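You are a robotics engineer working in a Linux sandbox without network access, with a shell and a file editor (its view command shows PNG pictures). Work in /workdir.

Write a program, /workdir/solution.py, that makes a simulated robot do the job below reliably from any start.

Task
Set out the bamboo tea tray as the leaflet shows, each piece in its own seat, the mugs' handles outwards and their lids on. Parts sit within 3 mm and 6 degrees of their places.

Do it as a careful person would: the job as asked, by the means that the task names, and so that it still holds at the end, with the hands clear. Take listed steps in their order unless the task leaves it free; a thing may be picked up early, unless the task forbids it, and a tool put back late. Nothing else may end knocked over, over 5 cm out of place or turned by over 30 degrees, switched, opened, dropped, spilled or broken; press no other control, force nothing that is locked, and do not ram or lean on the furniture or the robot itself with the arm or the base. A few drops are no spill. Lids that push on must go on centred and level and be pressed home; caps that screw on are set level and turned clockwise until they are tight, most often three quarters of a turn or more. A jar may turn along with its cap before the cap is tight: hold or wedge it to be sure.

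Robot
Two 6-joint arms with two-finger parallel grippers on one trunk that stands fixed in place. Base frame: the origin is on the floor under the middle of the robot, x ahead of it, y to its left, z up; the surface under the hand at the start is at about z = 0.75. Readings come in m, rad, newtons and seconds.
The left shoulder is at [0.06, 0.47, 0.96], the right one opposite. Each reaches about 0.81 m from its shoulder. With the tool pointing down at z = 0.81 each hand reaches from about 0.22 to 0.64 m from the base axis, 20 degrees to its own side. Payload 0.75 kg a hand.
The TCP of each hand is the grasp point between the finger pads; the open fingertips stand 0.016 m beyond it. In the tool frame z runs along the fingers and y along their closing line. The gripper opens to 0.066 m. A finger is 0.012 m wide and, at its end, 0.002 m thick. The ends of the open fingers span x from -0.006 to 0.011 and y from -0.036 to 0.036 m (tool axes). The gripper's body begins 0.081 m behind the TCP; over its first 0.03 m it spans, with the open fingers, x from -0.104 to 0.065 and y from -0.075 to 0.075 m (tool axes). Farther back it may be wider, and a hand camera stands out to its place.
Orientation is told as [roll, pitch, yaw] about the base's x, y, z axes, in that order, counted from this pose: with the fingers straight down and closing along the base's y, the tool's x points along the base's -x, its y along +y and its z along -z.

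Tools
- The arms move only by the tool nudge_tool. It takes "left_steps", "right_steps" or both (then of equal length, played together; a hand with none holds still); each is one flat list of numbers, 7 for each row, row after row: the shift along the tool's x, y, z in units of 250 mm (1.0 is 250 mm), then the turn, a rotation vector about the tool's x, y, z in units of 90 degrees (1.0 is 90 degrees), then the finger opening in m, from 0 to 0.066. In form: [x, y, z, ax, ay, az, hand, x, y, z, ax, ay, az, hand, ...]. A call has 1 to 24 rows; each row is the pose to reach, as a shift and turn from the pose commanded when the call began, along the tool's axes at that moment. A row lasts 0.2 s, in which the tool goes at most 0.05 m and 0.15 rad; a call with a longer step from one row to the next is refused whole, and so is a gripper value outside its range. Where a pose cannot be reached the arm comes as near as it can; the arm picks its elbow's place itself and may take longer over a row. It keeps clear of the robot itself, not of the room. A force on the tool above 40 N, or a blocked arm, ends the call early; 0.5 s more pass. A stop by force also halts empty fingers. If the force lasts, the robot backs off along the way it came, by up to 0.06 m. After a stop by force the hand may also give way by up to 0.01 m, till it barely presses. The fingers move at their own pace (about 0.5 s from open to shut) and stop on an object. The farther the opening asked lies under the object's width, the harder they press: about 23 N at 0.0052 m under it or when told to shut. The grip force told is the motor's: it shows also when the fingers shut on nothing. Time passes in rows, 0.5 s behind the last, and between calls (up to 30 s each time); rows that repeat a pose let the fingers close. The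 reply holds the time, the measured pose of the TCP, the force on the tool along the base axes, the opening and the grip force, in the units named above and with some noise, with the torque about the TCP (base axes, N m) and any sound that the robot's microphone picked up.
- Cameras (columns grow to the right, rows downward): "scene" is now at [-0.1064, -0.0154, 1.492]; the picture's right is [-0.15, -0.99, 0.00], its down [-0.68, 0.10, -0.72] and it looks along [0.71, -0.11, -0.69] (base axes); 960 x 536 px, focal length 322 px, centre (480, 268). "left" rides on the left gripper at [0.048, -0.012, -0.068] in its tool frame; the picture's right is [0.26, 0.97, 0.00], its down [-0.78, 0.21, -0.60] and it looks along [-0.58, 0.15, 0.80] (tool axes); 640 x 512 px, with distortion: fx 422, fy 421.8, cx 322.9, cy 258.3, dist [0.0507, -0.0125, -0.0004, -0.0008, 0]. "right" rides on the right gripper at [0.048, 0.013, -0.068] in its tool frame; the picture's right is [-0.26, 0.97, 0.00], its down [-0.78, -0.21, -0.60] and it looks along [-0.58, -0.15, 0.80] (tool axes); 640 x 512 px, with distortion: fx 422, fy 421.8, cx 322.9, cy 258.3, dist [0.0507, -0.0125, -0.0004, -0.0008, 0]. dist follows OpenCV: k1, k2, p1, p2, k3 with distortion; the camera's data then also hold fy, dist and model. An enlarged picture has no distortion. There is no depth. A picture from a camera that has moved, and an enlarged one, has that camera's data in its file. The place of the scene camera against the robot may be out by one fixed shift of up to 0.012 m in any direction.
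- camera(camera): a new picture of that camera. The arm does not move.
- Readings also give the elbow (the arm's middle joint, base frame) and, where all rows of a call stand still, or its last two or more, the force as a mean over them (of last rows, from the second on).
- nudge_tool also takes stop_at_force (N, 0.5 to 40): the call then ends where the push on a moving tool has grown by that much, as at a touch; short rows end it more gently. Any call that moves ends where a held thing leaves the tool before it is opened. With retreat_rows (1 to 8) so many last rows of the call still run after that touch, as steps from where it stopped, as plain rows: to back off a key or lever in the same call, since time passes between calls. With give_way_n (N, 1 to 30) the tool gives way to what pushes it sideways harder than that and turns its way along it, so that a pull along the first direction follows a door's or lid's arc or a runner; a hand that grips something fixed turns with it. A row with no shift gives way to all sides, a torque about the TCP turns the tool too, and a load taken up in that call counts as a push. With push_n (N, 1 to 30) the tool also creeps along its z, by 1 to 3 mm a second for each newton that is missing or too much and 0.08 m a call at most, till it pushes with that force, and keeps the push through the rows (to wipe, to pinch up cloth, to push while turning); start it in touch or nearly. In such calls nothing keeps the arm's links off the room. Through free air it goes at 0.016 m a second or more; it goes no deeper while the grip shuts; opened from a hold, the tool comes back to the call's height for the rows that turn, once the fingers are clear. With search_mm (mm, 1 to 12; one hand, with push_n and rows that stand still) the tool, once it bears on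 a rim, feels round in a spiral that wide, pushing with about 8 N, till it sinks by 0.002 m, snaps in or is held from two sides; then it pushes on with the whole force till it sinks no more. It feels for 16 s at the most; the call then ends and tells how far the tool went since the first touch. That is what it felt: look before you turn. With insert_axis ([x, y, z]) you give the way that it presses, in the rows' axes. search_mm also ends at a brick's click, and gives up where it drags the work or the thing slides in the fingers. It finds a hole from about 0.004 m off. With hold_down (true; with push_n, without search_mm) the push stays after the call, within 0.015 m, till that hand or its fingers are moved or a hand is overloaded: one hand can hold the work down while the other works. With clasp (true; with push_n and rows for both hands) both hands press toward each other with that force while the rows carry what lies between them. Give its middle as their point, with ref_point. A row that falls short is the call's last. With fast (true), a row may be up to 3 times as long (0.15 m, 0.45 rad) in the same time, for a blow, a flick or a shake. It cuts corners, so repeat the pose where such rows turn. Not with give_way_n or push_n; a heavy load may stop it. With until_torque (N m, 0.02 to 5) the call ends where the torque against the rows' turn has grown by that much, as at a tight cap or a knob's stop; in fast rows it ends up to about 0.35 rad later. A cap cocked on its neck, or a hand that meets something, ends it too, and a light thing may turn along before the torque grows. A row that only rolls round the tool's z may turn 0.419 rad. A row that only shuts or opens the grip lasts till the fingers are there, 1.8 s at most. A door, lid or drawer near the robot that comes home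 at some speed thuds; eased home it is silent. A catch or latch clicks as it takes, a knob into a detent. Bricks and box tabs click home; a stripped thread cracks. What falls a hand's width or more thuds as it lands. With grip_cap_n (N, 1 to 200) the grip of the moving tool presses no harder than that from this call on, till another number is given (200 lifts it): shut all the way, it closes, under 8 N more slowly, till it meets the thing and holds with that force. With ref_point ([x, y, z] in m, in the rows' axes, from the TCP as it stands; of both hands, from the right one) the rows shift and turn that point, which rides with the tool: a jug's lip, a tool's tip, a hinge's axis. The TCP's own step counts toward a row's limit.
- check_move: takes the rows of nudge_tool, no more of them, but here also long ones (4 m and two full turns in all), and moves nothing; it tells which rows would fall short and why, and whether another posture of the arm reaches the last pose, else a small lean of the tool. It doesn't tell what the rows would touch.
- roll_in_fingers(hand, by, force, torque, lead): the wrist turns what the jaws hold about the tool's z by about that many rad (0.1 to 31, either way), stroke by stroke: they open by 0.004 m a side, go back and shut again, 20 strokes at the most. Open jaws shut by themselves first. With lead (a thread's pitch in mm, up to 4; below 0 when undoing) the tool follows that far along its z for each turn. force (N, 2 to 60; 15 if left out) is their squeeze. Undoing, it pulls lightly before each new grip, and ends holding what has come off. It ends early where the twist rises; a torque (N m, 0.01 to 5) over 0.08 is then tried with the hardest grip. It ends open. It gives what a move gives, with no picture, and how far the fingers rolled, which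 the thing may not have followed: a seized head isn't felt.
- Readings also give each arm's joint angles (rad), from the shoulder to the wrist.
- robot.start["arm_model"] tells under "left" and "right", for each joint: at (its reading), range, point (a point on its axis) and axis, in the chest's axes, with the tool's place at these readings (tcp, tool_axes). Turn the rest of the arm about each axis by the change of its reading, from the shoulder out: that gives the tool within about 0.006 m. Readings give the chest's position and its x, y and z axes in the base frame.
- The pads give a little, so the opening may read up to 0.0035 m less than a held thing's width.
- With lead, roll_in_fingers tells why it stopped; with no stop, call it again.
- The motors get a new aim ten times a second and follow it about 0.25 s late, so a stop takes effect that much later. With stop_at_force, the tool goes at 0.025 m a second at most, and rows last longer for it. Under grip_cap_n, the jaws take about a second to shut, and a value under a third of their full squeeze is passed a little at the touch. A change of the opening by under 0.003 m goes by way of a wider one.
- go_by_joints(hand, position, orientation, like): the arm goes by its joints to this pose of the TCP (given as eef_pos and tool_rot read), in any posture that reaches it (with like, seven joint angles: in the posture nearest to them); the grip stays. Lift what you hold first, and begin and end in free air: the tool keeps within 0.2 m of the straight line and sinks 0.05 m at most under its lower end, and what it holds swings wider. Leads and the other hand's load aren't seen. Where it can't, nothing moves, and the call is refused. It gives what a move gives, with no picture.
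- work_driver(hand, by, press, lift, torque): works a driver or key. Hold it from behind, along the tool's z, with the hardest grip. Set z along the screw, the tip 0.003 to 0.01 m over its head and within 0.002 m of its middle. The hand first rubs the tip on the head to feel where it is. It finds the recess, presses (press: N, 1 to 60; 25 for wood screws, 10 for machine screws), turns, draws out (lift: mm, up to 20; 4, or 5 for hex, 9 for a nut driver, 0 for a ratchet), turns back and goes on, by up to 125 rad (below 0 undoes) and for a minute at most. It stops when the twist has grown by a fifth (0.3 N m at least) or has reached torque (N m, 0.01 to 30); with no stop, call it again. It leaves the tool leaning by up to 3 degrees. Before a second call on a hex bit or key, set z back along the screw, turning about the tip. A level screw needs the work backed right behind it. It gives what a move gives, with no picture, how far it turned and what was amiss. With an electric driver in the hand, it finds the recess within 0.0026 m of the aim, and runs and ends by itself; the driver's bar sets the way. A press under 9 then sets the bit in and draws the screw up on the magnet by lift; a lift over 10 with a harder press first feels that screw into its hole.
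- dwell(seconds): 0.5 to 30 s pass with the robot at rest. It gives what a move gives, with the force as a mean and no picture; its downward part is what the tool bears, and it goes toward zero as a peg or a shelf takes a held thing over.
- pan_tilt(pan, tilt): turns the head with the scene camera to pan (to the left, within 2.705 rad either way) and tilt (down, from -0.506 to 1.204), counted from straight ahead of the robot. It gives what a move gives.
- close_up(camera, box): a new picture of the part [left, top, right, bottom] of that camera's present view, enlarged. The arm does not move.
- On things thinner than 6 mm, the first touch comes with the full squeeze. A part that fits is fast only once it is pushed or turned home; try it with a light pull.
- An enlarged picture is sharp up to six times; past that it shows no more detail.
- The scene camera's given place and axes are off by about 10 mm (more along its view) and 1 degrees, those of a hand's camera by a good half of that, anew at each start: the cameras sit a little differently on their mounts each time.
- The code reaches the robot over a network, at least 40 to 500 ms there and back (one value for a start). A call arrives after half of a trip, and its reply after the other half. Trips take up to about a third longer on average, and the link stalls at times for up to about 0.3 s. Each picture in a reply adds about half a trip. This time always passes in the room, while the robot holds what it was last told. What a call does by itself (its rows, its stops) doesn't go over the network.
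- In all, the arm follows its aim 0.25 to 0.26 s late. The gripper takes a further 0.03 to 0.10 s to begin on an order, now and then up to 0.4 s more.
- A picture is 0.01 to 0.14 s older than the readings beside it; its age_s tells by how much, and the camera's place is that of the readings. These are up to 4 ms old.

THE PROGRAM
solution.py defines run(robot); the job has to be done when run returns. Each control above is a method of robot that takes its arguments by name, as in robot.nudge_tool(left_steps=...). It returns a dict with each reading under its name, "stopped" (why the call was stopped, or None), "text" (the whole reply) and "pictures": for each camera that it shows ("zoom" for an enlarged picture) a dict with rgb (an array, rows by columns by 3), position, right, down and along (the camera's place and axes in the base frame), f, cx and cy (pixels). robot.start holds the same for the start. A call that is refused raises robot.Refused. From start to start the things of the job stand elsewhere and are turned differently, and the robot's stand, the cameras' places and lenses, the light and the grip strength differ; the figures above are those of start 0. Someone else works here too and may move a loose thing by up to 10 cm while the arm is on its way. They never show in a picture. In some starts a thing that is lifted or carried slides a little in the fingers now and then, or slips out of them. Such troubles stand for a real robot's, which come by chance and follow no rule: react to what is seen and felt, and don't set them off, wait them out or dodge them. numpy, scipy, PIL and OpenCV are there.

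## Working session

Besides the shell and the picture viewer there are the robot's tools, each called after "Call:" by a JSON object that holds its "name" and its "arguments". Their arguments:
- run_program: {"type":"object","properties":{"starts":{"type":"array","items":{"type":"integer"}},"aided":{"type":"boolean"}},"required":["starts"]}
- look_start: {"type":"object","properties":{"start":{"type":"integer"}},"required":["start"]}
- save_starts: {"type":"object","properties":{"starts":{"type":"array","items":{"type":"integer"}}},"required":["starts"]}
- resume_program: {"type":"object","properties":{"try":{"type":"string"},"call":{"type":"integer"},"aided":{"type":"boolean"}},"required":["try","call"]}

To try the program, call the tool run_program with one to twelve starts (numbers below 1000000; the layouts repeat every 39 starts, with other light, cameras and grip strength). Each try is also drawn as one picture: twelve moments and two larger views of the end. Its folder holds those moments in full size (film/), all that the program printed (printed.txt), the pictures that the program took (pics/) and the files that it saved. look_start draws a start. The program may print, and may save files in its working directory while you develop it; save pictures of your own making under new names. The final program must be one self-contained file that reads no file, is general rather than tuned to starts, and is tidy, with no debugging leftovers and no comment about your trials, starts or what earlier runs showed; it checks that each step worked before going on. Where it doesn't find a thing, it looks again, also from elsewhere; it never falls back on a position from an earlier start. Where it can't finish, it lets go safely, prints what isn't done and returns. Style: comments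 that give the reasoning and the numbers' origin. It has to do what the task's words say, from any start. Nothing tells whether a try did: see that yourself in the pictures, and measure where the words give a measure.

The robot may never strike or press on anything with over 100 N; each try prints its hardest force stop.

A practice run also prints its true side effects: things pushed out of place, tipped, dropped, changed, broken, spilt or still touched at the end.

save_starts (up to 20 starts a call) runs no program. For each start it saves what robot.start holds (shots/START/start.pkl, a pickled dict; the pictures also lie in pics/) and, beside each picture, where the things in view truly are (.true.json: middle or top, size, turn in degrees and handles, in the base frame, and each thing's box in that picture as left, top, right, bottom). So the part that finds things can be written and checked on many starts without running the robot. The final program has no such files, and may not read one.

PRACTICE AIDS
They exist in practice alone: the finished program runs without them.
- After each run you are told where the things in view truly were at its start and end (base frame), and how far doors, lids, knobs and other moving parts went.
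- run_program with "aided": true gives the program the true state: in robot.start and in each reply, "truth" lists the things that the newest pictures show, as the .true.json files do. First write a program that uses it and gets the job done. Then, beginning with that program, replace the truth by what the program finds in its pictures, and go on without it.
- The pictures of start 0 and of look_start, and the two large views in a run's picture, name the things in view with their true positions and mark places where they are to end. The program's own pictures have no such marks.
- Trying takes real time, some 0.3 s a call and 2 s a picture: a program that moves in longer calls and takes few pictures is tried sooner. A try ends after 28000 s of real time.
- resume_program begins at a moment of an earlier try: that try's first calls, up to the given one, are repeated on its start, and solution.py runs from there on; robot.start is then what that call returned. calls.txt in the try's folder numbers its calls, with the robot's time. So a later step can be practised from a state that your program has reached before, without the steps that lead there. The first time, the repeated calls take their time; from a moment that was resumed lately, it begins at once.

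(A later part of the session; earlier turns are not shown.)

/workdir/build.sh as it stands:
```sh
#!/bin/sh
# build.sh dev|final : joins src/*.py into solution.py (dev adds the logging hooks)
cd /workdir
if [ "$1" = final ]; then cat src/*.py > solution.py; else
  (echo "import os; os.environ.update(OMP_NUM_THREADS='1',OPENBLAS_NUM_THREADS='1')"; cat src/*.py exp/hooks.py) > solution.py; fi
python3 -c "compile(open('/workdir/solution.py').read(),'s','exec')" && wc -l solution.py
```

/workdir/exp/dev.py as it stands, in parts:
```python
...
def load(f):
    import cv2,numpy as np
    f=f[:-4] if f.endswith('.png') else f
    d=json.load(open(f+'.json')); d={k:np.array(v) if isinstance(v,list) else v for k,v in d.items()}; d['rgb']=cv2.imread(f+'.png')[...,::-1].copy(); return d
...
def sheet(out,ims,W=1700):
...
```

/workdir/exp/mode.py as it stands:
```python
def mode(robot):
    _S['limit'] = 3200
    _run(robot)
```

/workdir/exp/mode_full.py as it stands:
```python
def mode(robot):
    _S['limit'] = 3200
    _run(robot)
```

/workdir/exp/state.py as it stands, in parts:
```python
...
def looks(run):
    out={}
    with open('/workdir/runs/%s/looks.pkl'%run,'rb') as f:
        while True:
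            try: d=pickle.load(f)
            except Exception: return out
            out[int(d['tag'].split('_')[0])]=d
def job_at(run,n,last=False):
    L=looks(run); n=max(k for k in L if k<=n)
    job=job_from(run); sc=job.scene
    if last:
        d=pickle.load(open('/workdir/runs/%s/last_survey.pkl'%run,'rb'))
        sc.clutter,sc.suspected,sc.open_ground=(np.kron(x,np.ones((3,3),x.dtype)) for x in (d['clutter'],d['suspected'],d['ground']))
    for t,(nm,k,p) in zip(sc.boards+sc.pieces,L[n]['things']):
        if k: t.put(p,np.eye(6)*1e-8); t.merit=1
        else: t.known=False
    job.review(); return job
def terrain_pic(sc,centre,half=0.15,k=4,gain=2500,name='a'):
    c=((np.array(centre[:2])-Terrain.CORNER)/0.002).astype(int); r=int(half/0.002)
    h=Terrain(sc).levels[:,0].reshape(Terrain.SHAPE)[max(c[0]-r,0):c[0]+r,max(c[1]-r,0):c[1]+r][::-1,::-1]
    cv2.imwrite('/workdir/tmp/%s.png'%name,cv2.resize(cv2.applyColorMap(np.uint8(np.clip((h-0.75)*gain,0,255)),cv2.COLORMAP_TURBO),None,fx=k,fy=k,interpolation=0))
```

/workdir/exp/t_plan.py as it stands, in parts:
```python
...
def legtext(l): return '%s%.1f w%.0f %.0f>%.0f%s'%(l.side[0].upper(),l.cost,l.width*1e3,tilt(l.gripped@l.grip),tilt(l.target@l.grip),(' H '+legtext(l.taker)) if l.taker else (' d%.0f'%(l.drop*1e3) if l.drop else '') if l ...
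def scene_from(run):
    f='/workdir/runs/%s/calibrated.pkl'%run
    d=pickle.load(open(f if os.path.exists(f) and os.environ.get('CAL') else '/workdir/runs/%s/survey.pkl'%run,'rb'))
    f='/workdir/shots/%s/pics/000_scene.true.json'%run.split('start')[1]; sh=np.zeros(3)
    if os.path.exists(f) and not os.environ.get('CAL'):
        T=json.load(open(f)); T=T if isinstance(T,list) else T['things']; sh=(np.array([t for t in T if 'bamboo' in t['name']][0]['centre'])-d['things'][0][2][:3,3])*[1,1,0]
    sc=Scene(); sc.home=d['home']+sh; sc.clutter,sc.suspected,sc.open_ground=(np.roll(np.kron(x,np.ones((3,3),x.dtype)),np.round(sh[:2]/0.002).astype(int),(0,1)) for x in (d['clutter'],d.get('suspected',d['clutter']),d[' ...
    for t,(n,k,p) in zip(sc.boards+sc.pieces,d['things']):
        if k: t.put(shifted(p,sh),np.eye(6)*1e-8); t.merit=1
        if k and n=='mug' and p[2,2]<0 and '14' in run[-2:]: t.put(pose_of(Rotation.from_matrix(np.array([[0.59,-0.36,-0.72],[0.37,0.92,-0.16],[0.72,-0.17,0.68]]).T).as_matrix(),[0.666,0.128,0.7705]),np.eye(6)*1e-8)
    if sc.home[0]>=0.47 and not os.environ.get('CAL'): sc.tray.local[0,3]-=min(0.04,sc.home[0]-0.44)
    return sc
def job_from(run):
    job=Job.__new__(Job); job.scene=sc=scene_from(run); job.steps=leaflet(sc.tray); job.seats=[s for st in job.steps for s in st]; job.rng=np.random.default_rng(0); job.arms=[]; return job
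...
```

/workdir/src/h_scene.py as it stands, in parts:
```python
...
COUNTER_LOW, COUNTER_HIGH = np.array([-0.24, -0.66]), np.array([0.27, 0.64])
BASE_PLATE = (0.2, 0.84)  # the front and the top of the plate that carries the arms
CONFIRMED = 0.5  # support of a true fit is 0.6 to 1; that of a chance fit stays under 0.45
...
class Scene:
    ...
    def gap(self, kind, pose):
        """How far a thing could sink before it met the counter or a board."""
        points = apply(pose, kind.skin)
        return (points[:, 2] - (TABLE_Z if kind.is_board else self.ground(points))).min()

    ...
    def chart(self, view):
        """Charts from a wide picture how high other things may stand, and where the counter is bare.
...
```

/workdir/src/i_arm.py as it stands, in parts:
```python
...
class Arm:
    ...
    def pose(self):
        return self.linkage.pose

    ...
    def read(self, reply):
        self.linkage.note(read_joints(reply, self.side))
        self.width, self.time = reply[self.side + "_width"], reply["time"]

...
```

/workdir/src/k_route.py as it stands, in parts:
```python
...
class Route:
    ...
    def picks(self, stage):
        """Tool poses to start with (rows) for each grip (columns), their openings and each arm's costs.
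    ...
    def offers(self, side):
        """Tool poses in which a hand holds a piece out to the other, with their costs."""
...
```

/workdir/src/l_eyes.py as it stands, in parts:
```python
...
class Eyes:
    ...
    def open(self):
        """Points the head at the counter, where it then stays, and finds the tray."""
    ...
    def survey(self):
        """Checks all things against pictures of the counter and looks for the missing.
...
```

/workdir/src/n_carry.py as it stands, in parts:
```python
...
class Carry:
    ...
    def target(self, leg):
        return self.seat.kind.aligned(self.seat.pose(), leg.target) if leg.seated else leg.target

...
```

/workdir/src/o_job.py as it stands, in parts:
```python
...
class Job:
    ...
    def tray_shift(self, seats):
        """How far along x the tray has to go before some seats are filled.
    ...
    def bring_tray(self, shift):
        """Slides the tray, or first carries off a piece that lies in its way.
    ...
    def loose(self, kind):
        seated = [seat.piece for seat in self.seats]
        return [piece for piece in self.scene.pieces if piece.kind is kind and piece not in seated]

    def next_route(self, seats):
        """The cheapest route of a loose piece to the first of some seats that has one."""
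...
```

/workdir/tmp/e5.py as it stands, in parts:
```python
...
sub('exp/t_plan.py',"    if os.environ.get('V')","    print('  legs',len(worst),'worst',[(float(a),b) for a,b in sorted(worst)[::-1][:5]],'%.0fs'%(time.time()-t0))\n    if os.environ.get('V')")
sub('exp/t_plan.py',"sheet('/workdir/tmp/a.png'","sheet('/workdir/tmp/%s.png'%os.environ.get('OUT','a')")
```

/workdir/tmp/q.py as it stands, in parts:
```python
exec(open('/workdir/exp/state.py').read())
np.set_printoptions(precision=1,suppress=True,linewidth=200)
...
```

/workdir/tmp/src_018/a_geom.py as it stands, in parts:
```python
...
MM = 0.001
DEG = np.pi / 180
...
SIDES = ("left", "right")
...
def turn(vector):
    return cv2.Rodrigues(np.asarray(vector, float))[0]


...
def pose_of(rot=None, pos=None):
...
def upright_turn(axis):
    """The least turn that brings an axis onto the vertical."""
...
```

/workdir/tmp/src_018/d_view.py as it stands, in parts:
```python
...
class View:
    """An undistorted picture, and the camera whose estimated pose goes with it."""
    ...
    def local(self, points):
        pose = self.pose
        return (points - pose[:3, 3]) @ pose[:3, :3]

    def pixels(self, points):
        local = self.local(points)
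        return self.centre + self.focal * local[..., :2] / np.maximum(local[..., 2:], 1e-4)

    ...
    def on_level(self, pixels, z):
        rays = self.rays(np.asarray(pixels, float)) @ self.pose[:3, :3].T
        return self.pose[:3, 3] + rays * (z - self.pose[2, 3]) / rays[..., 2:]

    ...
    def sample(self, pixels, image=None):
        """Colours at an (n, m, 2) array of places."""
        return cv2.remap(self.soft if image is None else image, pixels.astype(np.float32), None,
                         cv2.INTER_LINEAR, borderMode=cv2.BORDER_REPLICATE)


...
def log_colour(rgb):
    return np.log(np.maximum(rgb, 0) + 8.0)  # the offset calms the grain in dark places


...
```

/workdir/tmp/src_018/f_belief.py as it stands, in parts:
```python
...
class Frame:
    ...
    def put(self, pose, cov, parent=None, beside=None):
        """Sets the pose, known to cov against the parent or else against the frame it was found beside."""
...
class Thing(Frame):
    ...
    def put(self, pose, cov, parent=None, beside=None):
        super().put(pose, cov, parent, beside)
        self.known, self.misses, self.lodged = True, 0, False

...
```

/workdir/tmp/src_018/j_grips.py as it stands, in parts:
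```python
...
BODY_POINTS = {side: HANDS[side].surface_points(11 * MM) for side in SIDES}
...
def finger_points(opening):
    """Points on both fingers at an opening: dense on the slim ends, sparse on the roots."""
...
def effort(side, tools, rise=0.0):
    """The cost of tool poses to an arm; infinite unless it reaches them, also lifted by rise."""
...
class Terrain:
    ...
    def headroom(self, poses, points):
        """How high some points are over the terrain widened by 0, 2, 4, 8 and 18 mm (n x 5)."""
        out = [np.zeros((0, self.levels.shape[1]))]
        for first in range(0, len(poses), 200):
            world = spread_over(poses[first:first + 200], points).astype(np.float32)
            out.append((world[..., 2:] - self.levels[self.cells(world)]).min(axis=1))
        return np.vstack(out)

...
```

```bash
cd /workdir && cat > tmp/t19.py <<'E'
exec(open('/workdir/exp/state.py').read())
ims=[]
for run in ('018_start27','018_start30'):
    d=pickle.load(open('/workdir/runs/%s/last_survey.pkl'%run,'rb'))
    job=job_from(run); sc=job.scene
    for t,(nm,k,p) in zip(sc.boards+sc.pieces,d['things']):
        if k: t.put(p,np.eye(6)*1e-8); t.merit=1
        else: t.known=False
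    f=sorted(glob.glob('/workdir/runs/%s/pics/*_scene.png'%run))[-1]
    sc.camera.put(d['cam'],np.eye(6)*1e-8)
    old=np.kron(d['suspected'],np.ones((3,3)))
    t0=time.time(); sc.chart(View(load(f),sc.camera)); print(run,f,'%.1fs'%(time.time()-t0))
    for h in (old,sc.suspected,sc.clutter):
        ims.append(cv2.applyColorMap(np.uint8(np.clip((h[125:475,200:700][::-1,::-1]-0.75)*900,0,255)),cv2.COLORMAP_TURBO))
    r=Route(sc,sc.pieces[14],job.seats[3],job.rng); print([len(r.offers(s)[0]) for s in SIDES])
sheet('/workdir/tmp/a.png',ims,1520)
for run in ('019_start63','019_start44'):
    os.environ['CAL']=''
    job=job_from(run); sc=job.scene; sc.tray.local[0,3]=sc.home[0]; sc.arms=[]
    d=pickle.load(open('/workdir/runs/%s/survey.pkl'%run,'rb')); job.slid=0
    job.recover=lambda:None
    def carry(route,leg):
        print('  carry',route.piece.name,route.piece.middle*1e3,legtext(leg),(leg.taker or leg).target[:3,3]*1e3); route.piece.put((leg.taker or leg).target,np.eye(6)*1e-8); return True
    def slide(sh): print('  slide %.0f'%(sh*1e3)); sc.tray.local[0,3]+=sh
    job.carry=carry; job.slide_tray=slide
    for seats in (job.steps[0],job.steps[5]):
        for k in range(6):
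            sh=job.tray_shift(seats); t0=time.time()
            if sh: job.bring_tray(sh); print(run,'%.0f %.1fs'%(sh*1e3,time.time()-t0))
E
python3 tmp/t19.py
```

```text
018_start27 /workdir/runs/018_start27/pics/082_scene.png 0.7s
[105, 105]
018_start30 /workdir/runs/018_start30/pics/101_scene.png 0.6s
[105, 103]
  carry green carton [418.  67. 780.] L0.0 w27 0>0 relay [468. 278. 758.]
019_start63 -82 0.5s
  slide -82
019_start63 -82 0.0s
  slide 42
019_start63 42 0.0s
  carry infuser [389. 207. 783.] L0.0 w56 0>0 relay [550. 309. 758.]
019_start44 -78 0.5s
  carry lid [403. 103. 760.] R0.6 w16 30>30 relay [ 490. -431.  750.]
019_start44 -78 0.4s
  slide -78
019_start44 -78 0.0s
  slide 38
019_start44 38 0.0s
```

View /workdir/tmp/a.png

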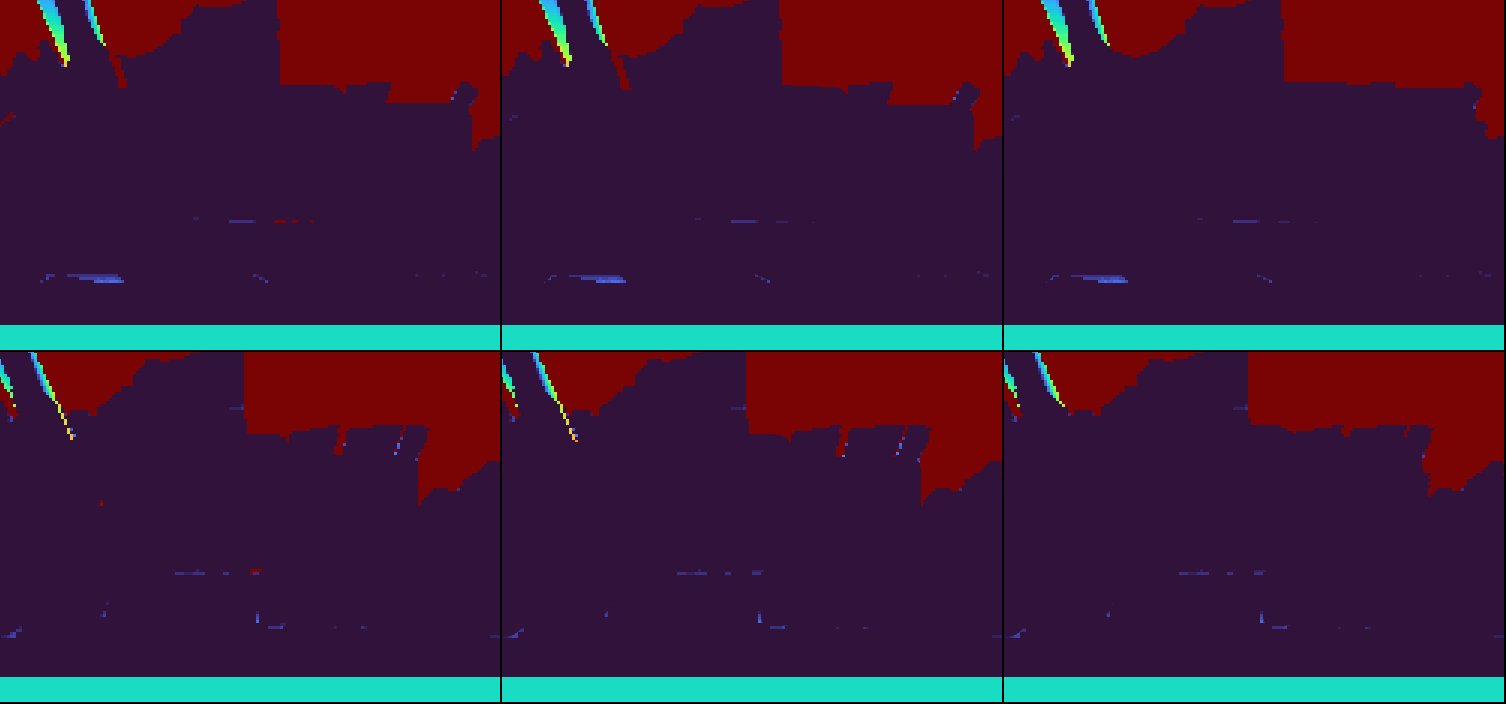

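```bash
cd /workdir && cat > tmp/t19b.py <<'E'
exec(open('/workdir/exp/state.py').read())
job=job_at('018_start23',10**6,last=True); sc=job.scene
print([(s.kind.name[:3],bool(s.piece)) for s in job.seats if not s.piece],[(p.name,p.known,p.middle*1e3) for p in sc.pieces if p.name=='milk'])
seat=[s for s in job.steps[3] if not s.piece][0]; milk=[p for p in job.loose(seat.kind)][0]
for yaw in range(0,360,45):
    rot=turn(yaw*DEG*Z)@upright_turn(milk.kind.rests[1]); pose=pose_of(rot,np.array([0.228,-0.427,0.77])-rot@milk.mesh.middle); pose[2,3]-=sc.gap(milk.kind,pose)
    milk.put(pose,np.eye(6)*1e-8); milk.merit=1; t0=time.time()
    f=job.next_route([seat]); print(yaw,f and legtext(f[1]),'%.1fs'%(time.time()-t0))
E
python3 tmp/t19b.py; CAL=1 PULL=52 python3 exp/t_plan.py 018_start24 & CAL=1 PULL=48 python3 exp/t_plan.py 018_start30; wait
```

```text
[('mil', False), ('lid', False)] [('milk', True, array([ 526., -131.,  770.])), ('milk', False, array([ 221., -431.,  767.]))]
0 R6.1 w39 21>26 relay 4.5s
45 None 4.5s
90 None 3.9s
135 R1.9 w39 39>40 0.1s
180 R4.2 w39 39>40 0.9s
225 R3.0 w39 39>40 0.1s
270 None 4.3s
315 None 4.3s
== 018_start30 [489. 111.]
   coffee stick [ 355. -283.  801.] tilt 0 seat [602. 251. 767.] l pick 0/0 seat 950/1783 r pick 1085/1507 seat 0/0
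   sugar stick [ 355. -232.  801.] tilt 0 seat [552. 252. 767.] l pick 0/0 seat 1457/2420 r pick 1052/1483 seat 0/0
   divider [ 435. -167.  784.] tilt 0 seat [579. 127. 760.] l pick 0/0 seat 193/373 r pick 179/254 seat 0/0
  legs 20 worst [(6.8, 'divider'), (4.7, 'organiser'), (4.6, 'yellow carton'), (3.7, 'red carton'), (3.1, 'green carton')] 20s
== 018_start24 [594.  50.]
  legs 25 worst [(10.3, 'mug'), (9.5, 'spoon'), (7.5, 'organiser'), (7.0, 'divider'), (6.2, 'divider')] 21s
```

```bash
cd /workdir && cat > tmp/t19b.py <<'E'
exec(open('/workdir/exp/state.py').read())
job=job_at('018_start23',10**6,last=True); sc=job.scene
seat=[s for s in job.steps[3] if not s.piece][0]; milk=[p for p in job.loose(seat.kind)][0]
print(sc.home)
for yaw in (45,90,270,315):
    rot=turn(yaw*DEG*Z)@upright_turn(milk.kind.rests[1]); pose=pose_of(rot,np.array([0.228,-0.427,0.77])-rot@milk.mesh.middle); pose[2,3]-=sc.gap(milk.kind,pose)
    milk.put(pose,np.eye(6)*1e-8); milk.merit=1; t0=time.time()
    r=Route(sc,milk,seat,job.rng); tools,op,c=r.picks(2)
    e=effort('right',tools,0.04); T=tools[np.isfinite(e)]; o=np.broadcast_to(op,e.shape)[np.isfinite(e)]
    f=np.array([r.terrain.headroom(t[None],finger_points(x))[0] for t,x in zip(T,o)]); b=r.terrain.headroom(T,BODY_POINTS['right'])
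    fr=(f[:,0]>-0.7*MM)&(f[:,1]>-2*MM)
    print(yaw,pose[:3,2],'reach',len(T),'fingers',fr.sum(),'body',(b[:,2]>4*MM).sum(),'both',np.isfinite(c['right']).sum(),'best body %.1f'%(b[fr,2].max()*1e3 if fr.any() else -99),'best finger %.1f'%(f[:,0].max()*1e3))
terrain_pic(sc,[0.25,-0.42],0.15,3,1500)
E
python3 tmp/t19b.py
```

```text
[ 0. -0.  1.]
45 [-1. -1.  0.] reach 3877 fingers 0 body 228 both 0 best body -99.0 best finger -1.4
90 [-0. -1.  0.] reach 5359 fingers 0 body 412 both 0 best body -99.0 best finger -2.9
270 [0. 1. 0.] reach 5638 fingers 0 body 368 both 0 best body -99.0 best finger 2.2
315 [-1.  1.  0.] reach 4961 fingers 3 body 199 both 0 best body -5.7 best finger 3.5
```

View /workdir/runs/018_start23/pics/005_scene.png

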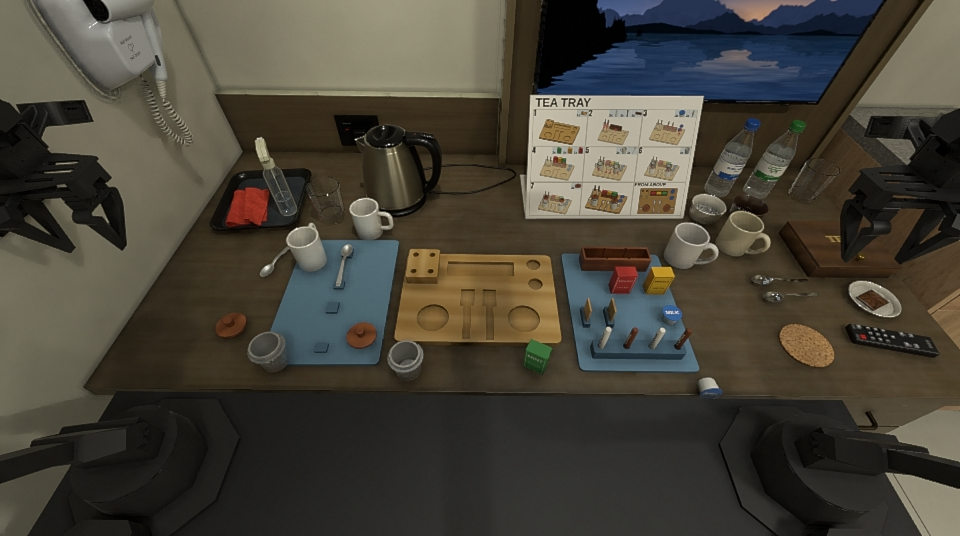

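```bash
cd /workdir && cat > tmp/t19c.py <<'E'
exec(open('/workdir/exp/state.py').read())
np.set_printoptions(precision=3)
for run in ('018_start23','018_start24','018_start22','018_start26'):
    d=pickle.load(open('/workdir/runs/%s/calibrated.pkl'%run,'rb')); sc=Scene(); sc.camera.put(d['cam'],np.eye(6)*1e-8)
    v=View(load('/workdir/runs/%s/pics/005_scene.png'%run),sc.camera)
    xs=np.arange(0.14,0.24,0.001); out=[]
    for y in (-0.25,-0.1,0.05,0.2):
        P=np.array([[(x,y+dy,0.833) for x in xs] for dy in np.linspace(-0.03,0.03,13)]); c=log_colour(v.sample(v.pixels(P))).mean(0)
        g=np.abs(np.gradient(c[:,0]-c[:,2]))+np.abs(np.gradient(c.mean(1))); out.append(xs[np.argmax(g)])
    print(run,np.array(out),d['home'])
    if '23' in run: print(v.on_level([[115,392],[843,401]],0.833), v.on_level([[86,388],[900,408]],0.75))
E
python3 tmp/t19c.py
```

```text
018_start23 [0.221 0.181 0.182 0.232] [ 0.439 -0.001  0.75 ]
[[ 0.181  0.603  0.833]
 [ 0.167 -0.609  0.833]] [[ 0.226  0.737  0.75 ]
 [ 0.188 -0.786  0.75 ]]
018_start24 [0.179 0.231 0.181 0.181] [0.594 0.05  0.75 ]
018_start22 [0.227 0.185 0.185 0.18 ] [0.442 0.006 0.75 ]
018_start26 [0.179 0.181 0.229 0.231] [0.493 0.053 0.75 ]
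```

```bash
cd /workdir && sed -i 's/^BASE_PLATE = (0.2, 0.84)  # the front and the top of the plate that carries the arms/BASE_PLATE = (0.186, 0.838)  # the front and the top of the plate that carries the arms, each 5 mm out/' src/h_scene.py && grep -n BASE_PLATE src/*.py && cat > tmp/t19b.py <<'E'
exec(open('/workdir/exp/state.py').read())
job=job_at('018_start23',10**6,last=True); sc=job.scene
for h in (sc.clutter,sc.suspected): h[144:153]=0.75; h[:144]=0.838
seat=[s for s in job.steps[3] if not s.piece][0]; milk=[p for p in job.loose(seat.kind)][0]
for yaw in range(0,360,45):
    rot=turn(yaw*DEG*Z)@upright_turn(milk.kind.rests[1]); pose=pose_of(rot,np.array([0.228,-0.427,0.77])-rot@milk.mesh.middle); pose[2,3]-=sc.gap(milk.kind,pose)
    milk.put(pose,np.eye(6)*1e-8); milk.merit=1; t0=time.time()
    f=job.next_route([seat]); print(yaw,pose[:3,2]*10,f and legtext(f[1]),'%.1fs'%(time.time()-t0))
print(looks('018_start23')[max(looks('018_start23'))]['things'][3+13][2]*100)
E
python3 tmp/t19b.py
```

```text
src/h_scene.py:12:BASE_PLATE = (0.186, 0.838)  # the front and the top of the plate that carries the arms, each 5 mm out
src/h_scene.py:284:        heights[:, grid[..., 0] < BASE_PLATE[0]] = BASE_PLATE[1]
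0 [-10.   0.   2.] R5.9 w39 21>26 relay 4.8s
45 [-7. -7.  2.] R8.8 w39 41>43 relay 4.8s
90 [ -0. -10.   2.] R6.1 w39 24>60 0.8s
135 [ 7. -7.  2.] R1.0 w39 39>40 0.1s
180 [10. -0.  2.] R4.2 w39 39>40 0.8s
225 [7. 7. 2.] R1.6 w39 41>40 0.1s
270 [ 0. 10.  2.] R5.8 w39 29>60 0.7s
315 [-7.  7.  2.] R8.6 w39 20>1 relay 4.4s
[[  85.    3.  -53.   70.]
 [   3. -100.   -0.  -39.]
 [ -53.   -2.  -85.   78.]
 [   0.    0.    0.  100.]]
```

```bash
cd /workdir && sed -i 's/3200/3500/' exp/mode.py && cp exp/mode.py exp/mode_full.py && ./build.sh dev && rm -rf tmp/src_020 && cp -r src tmp/src_020
```

```text
3566 solution.py
```

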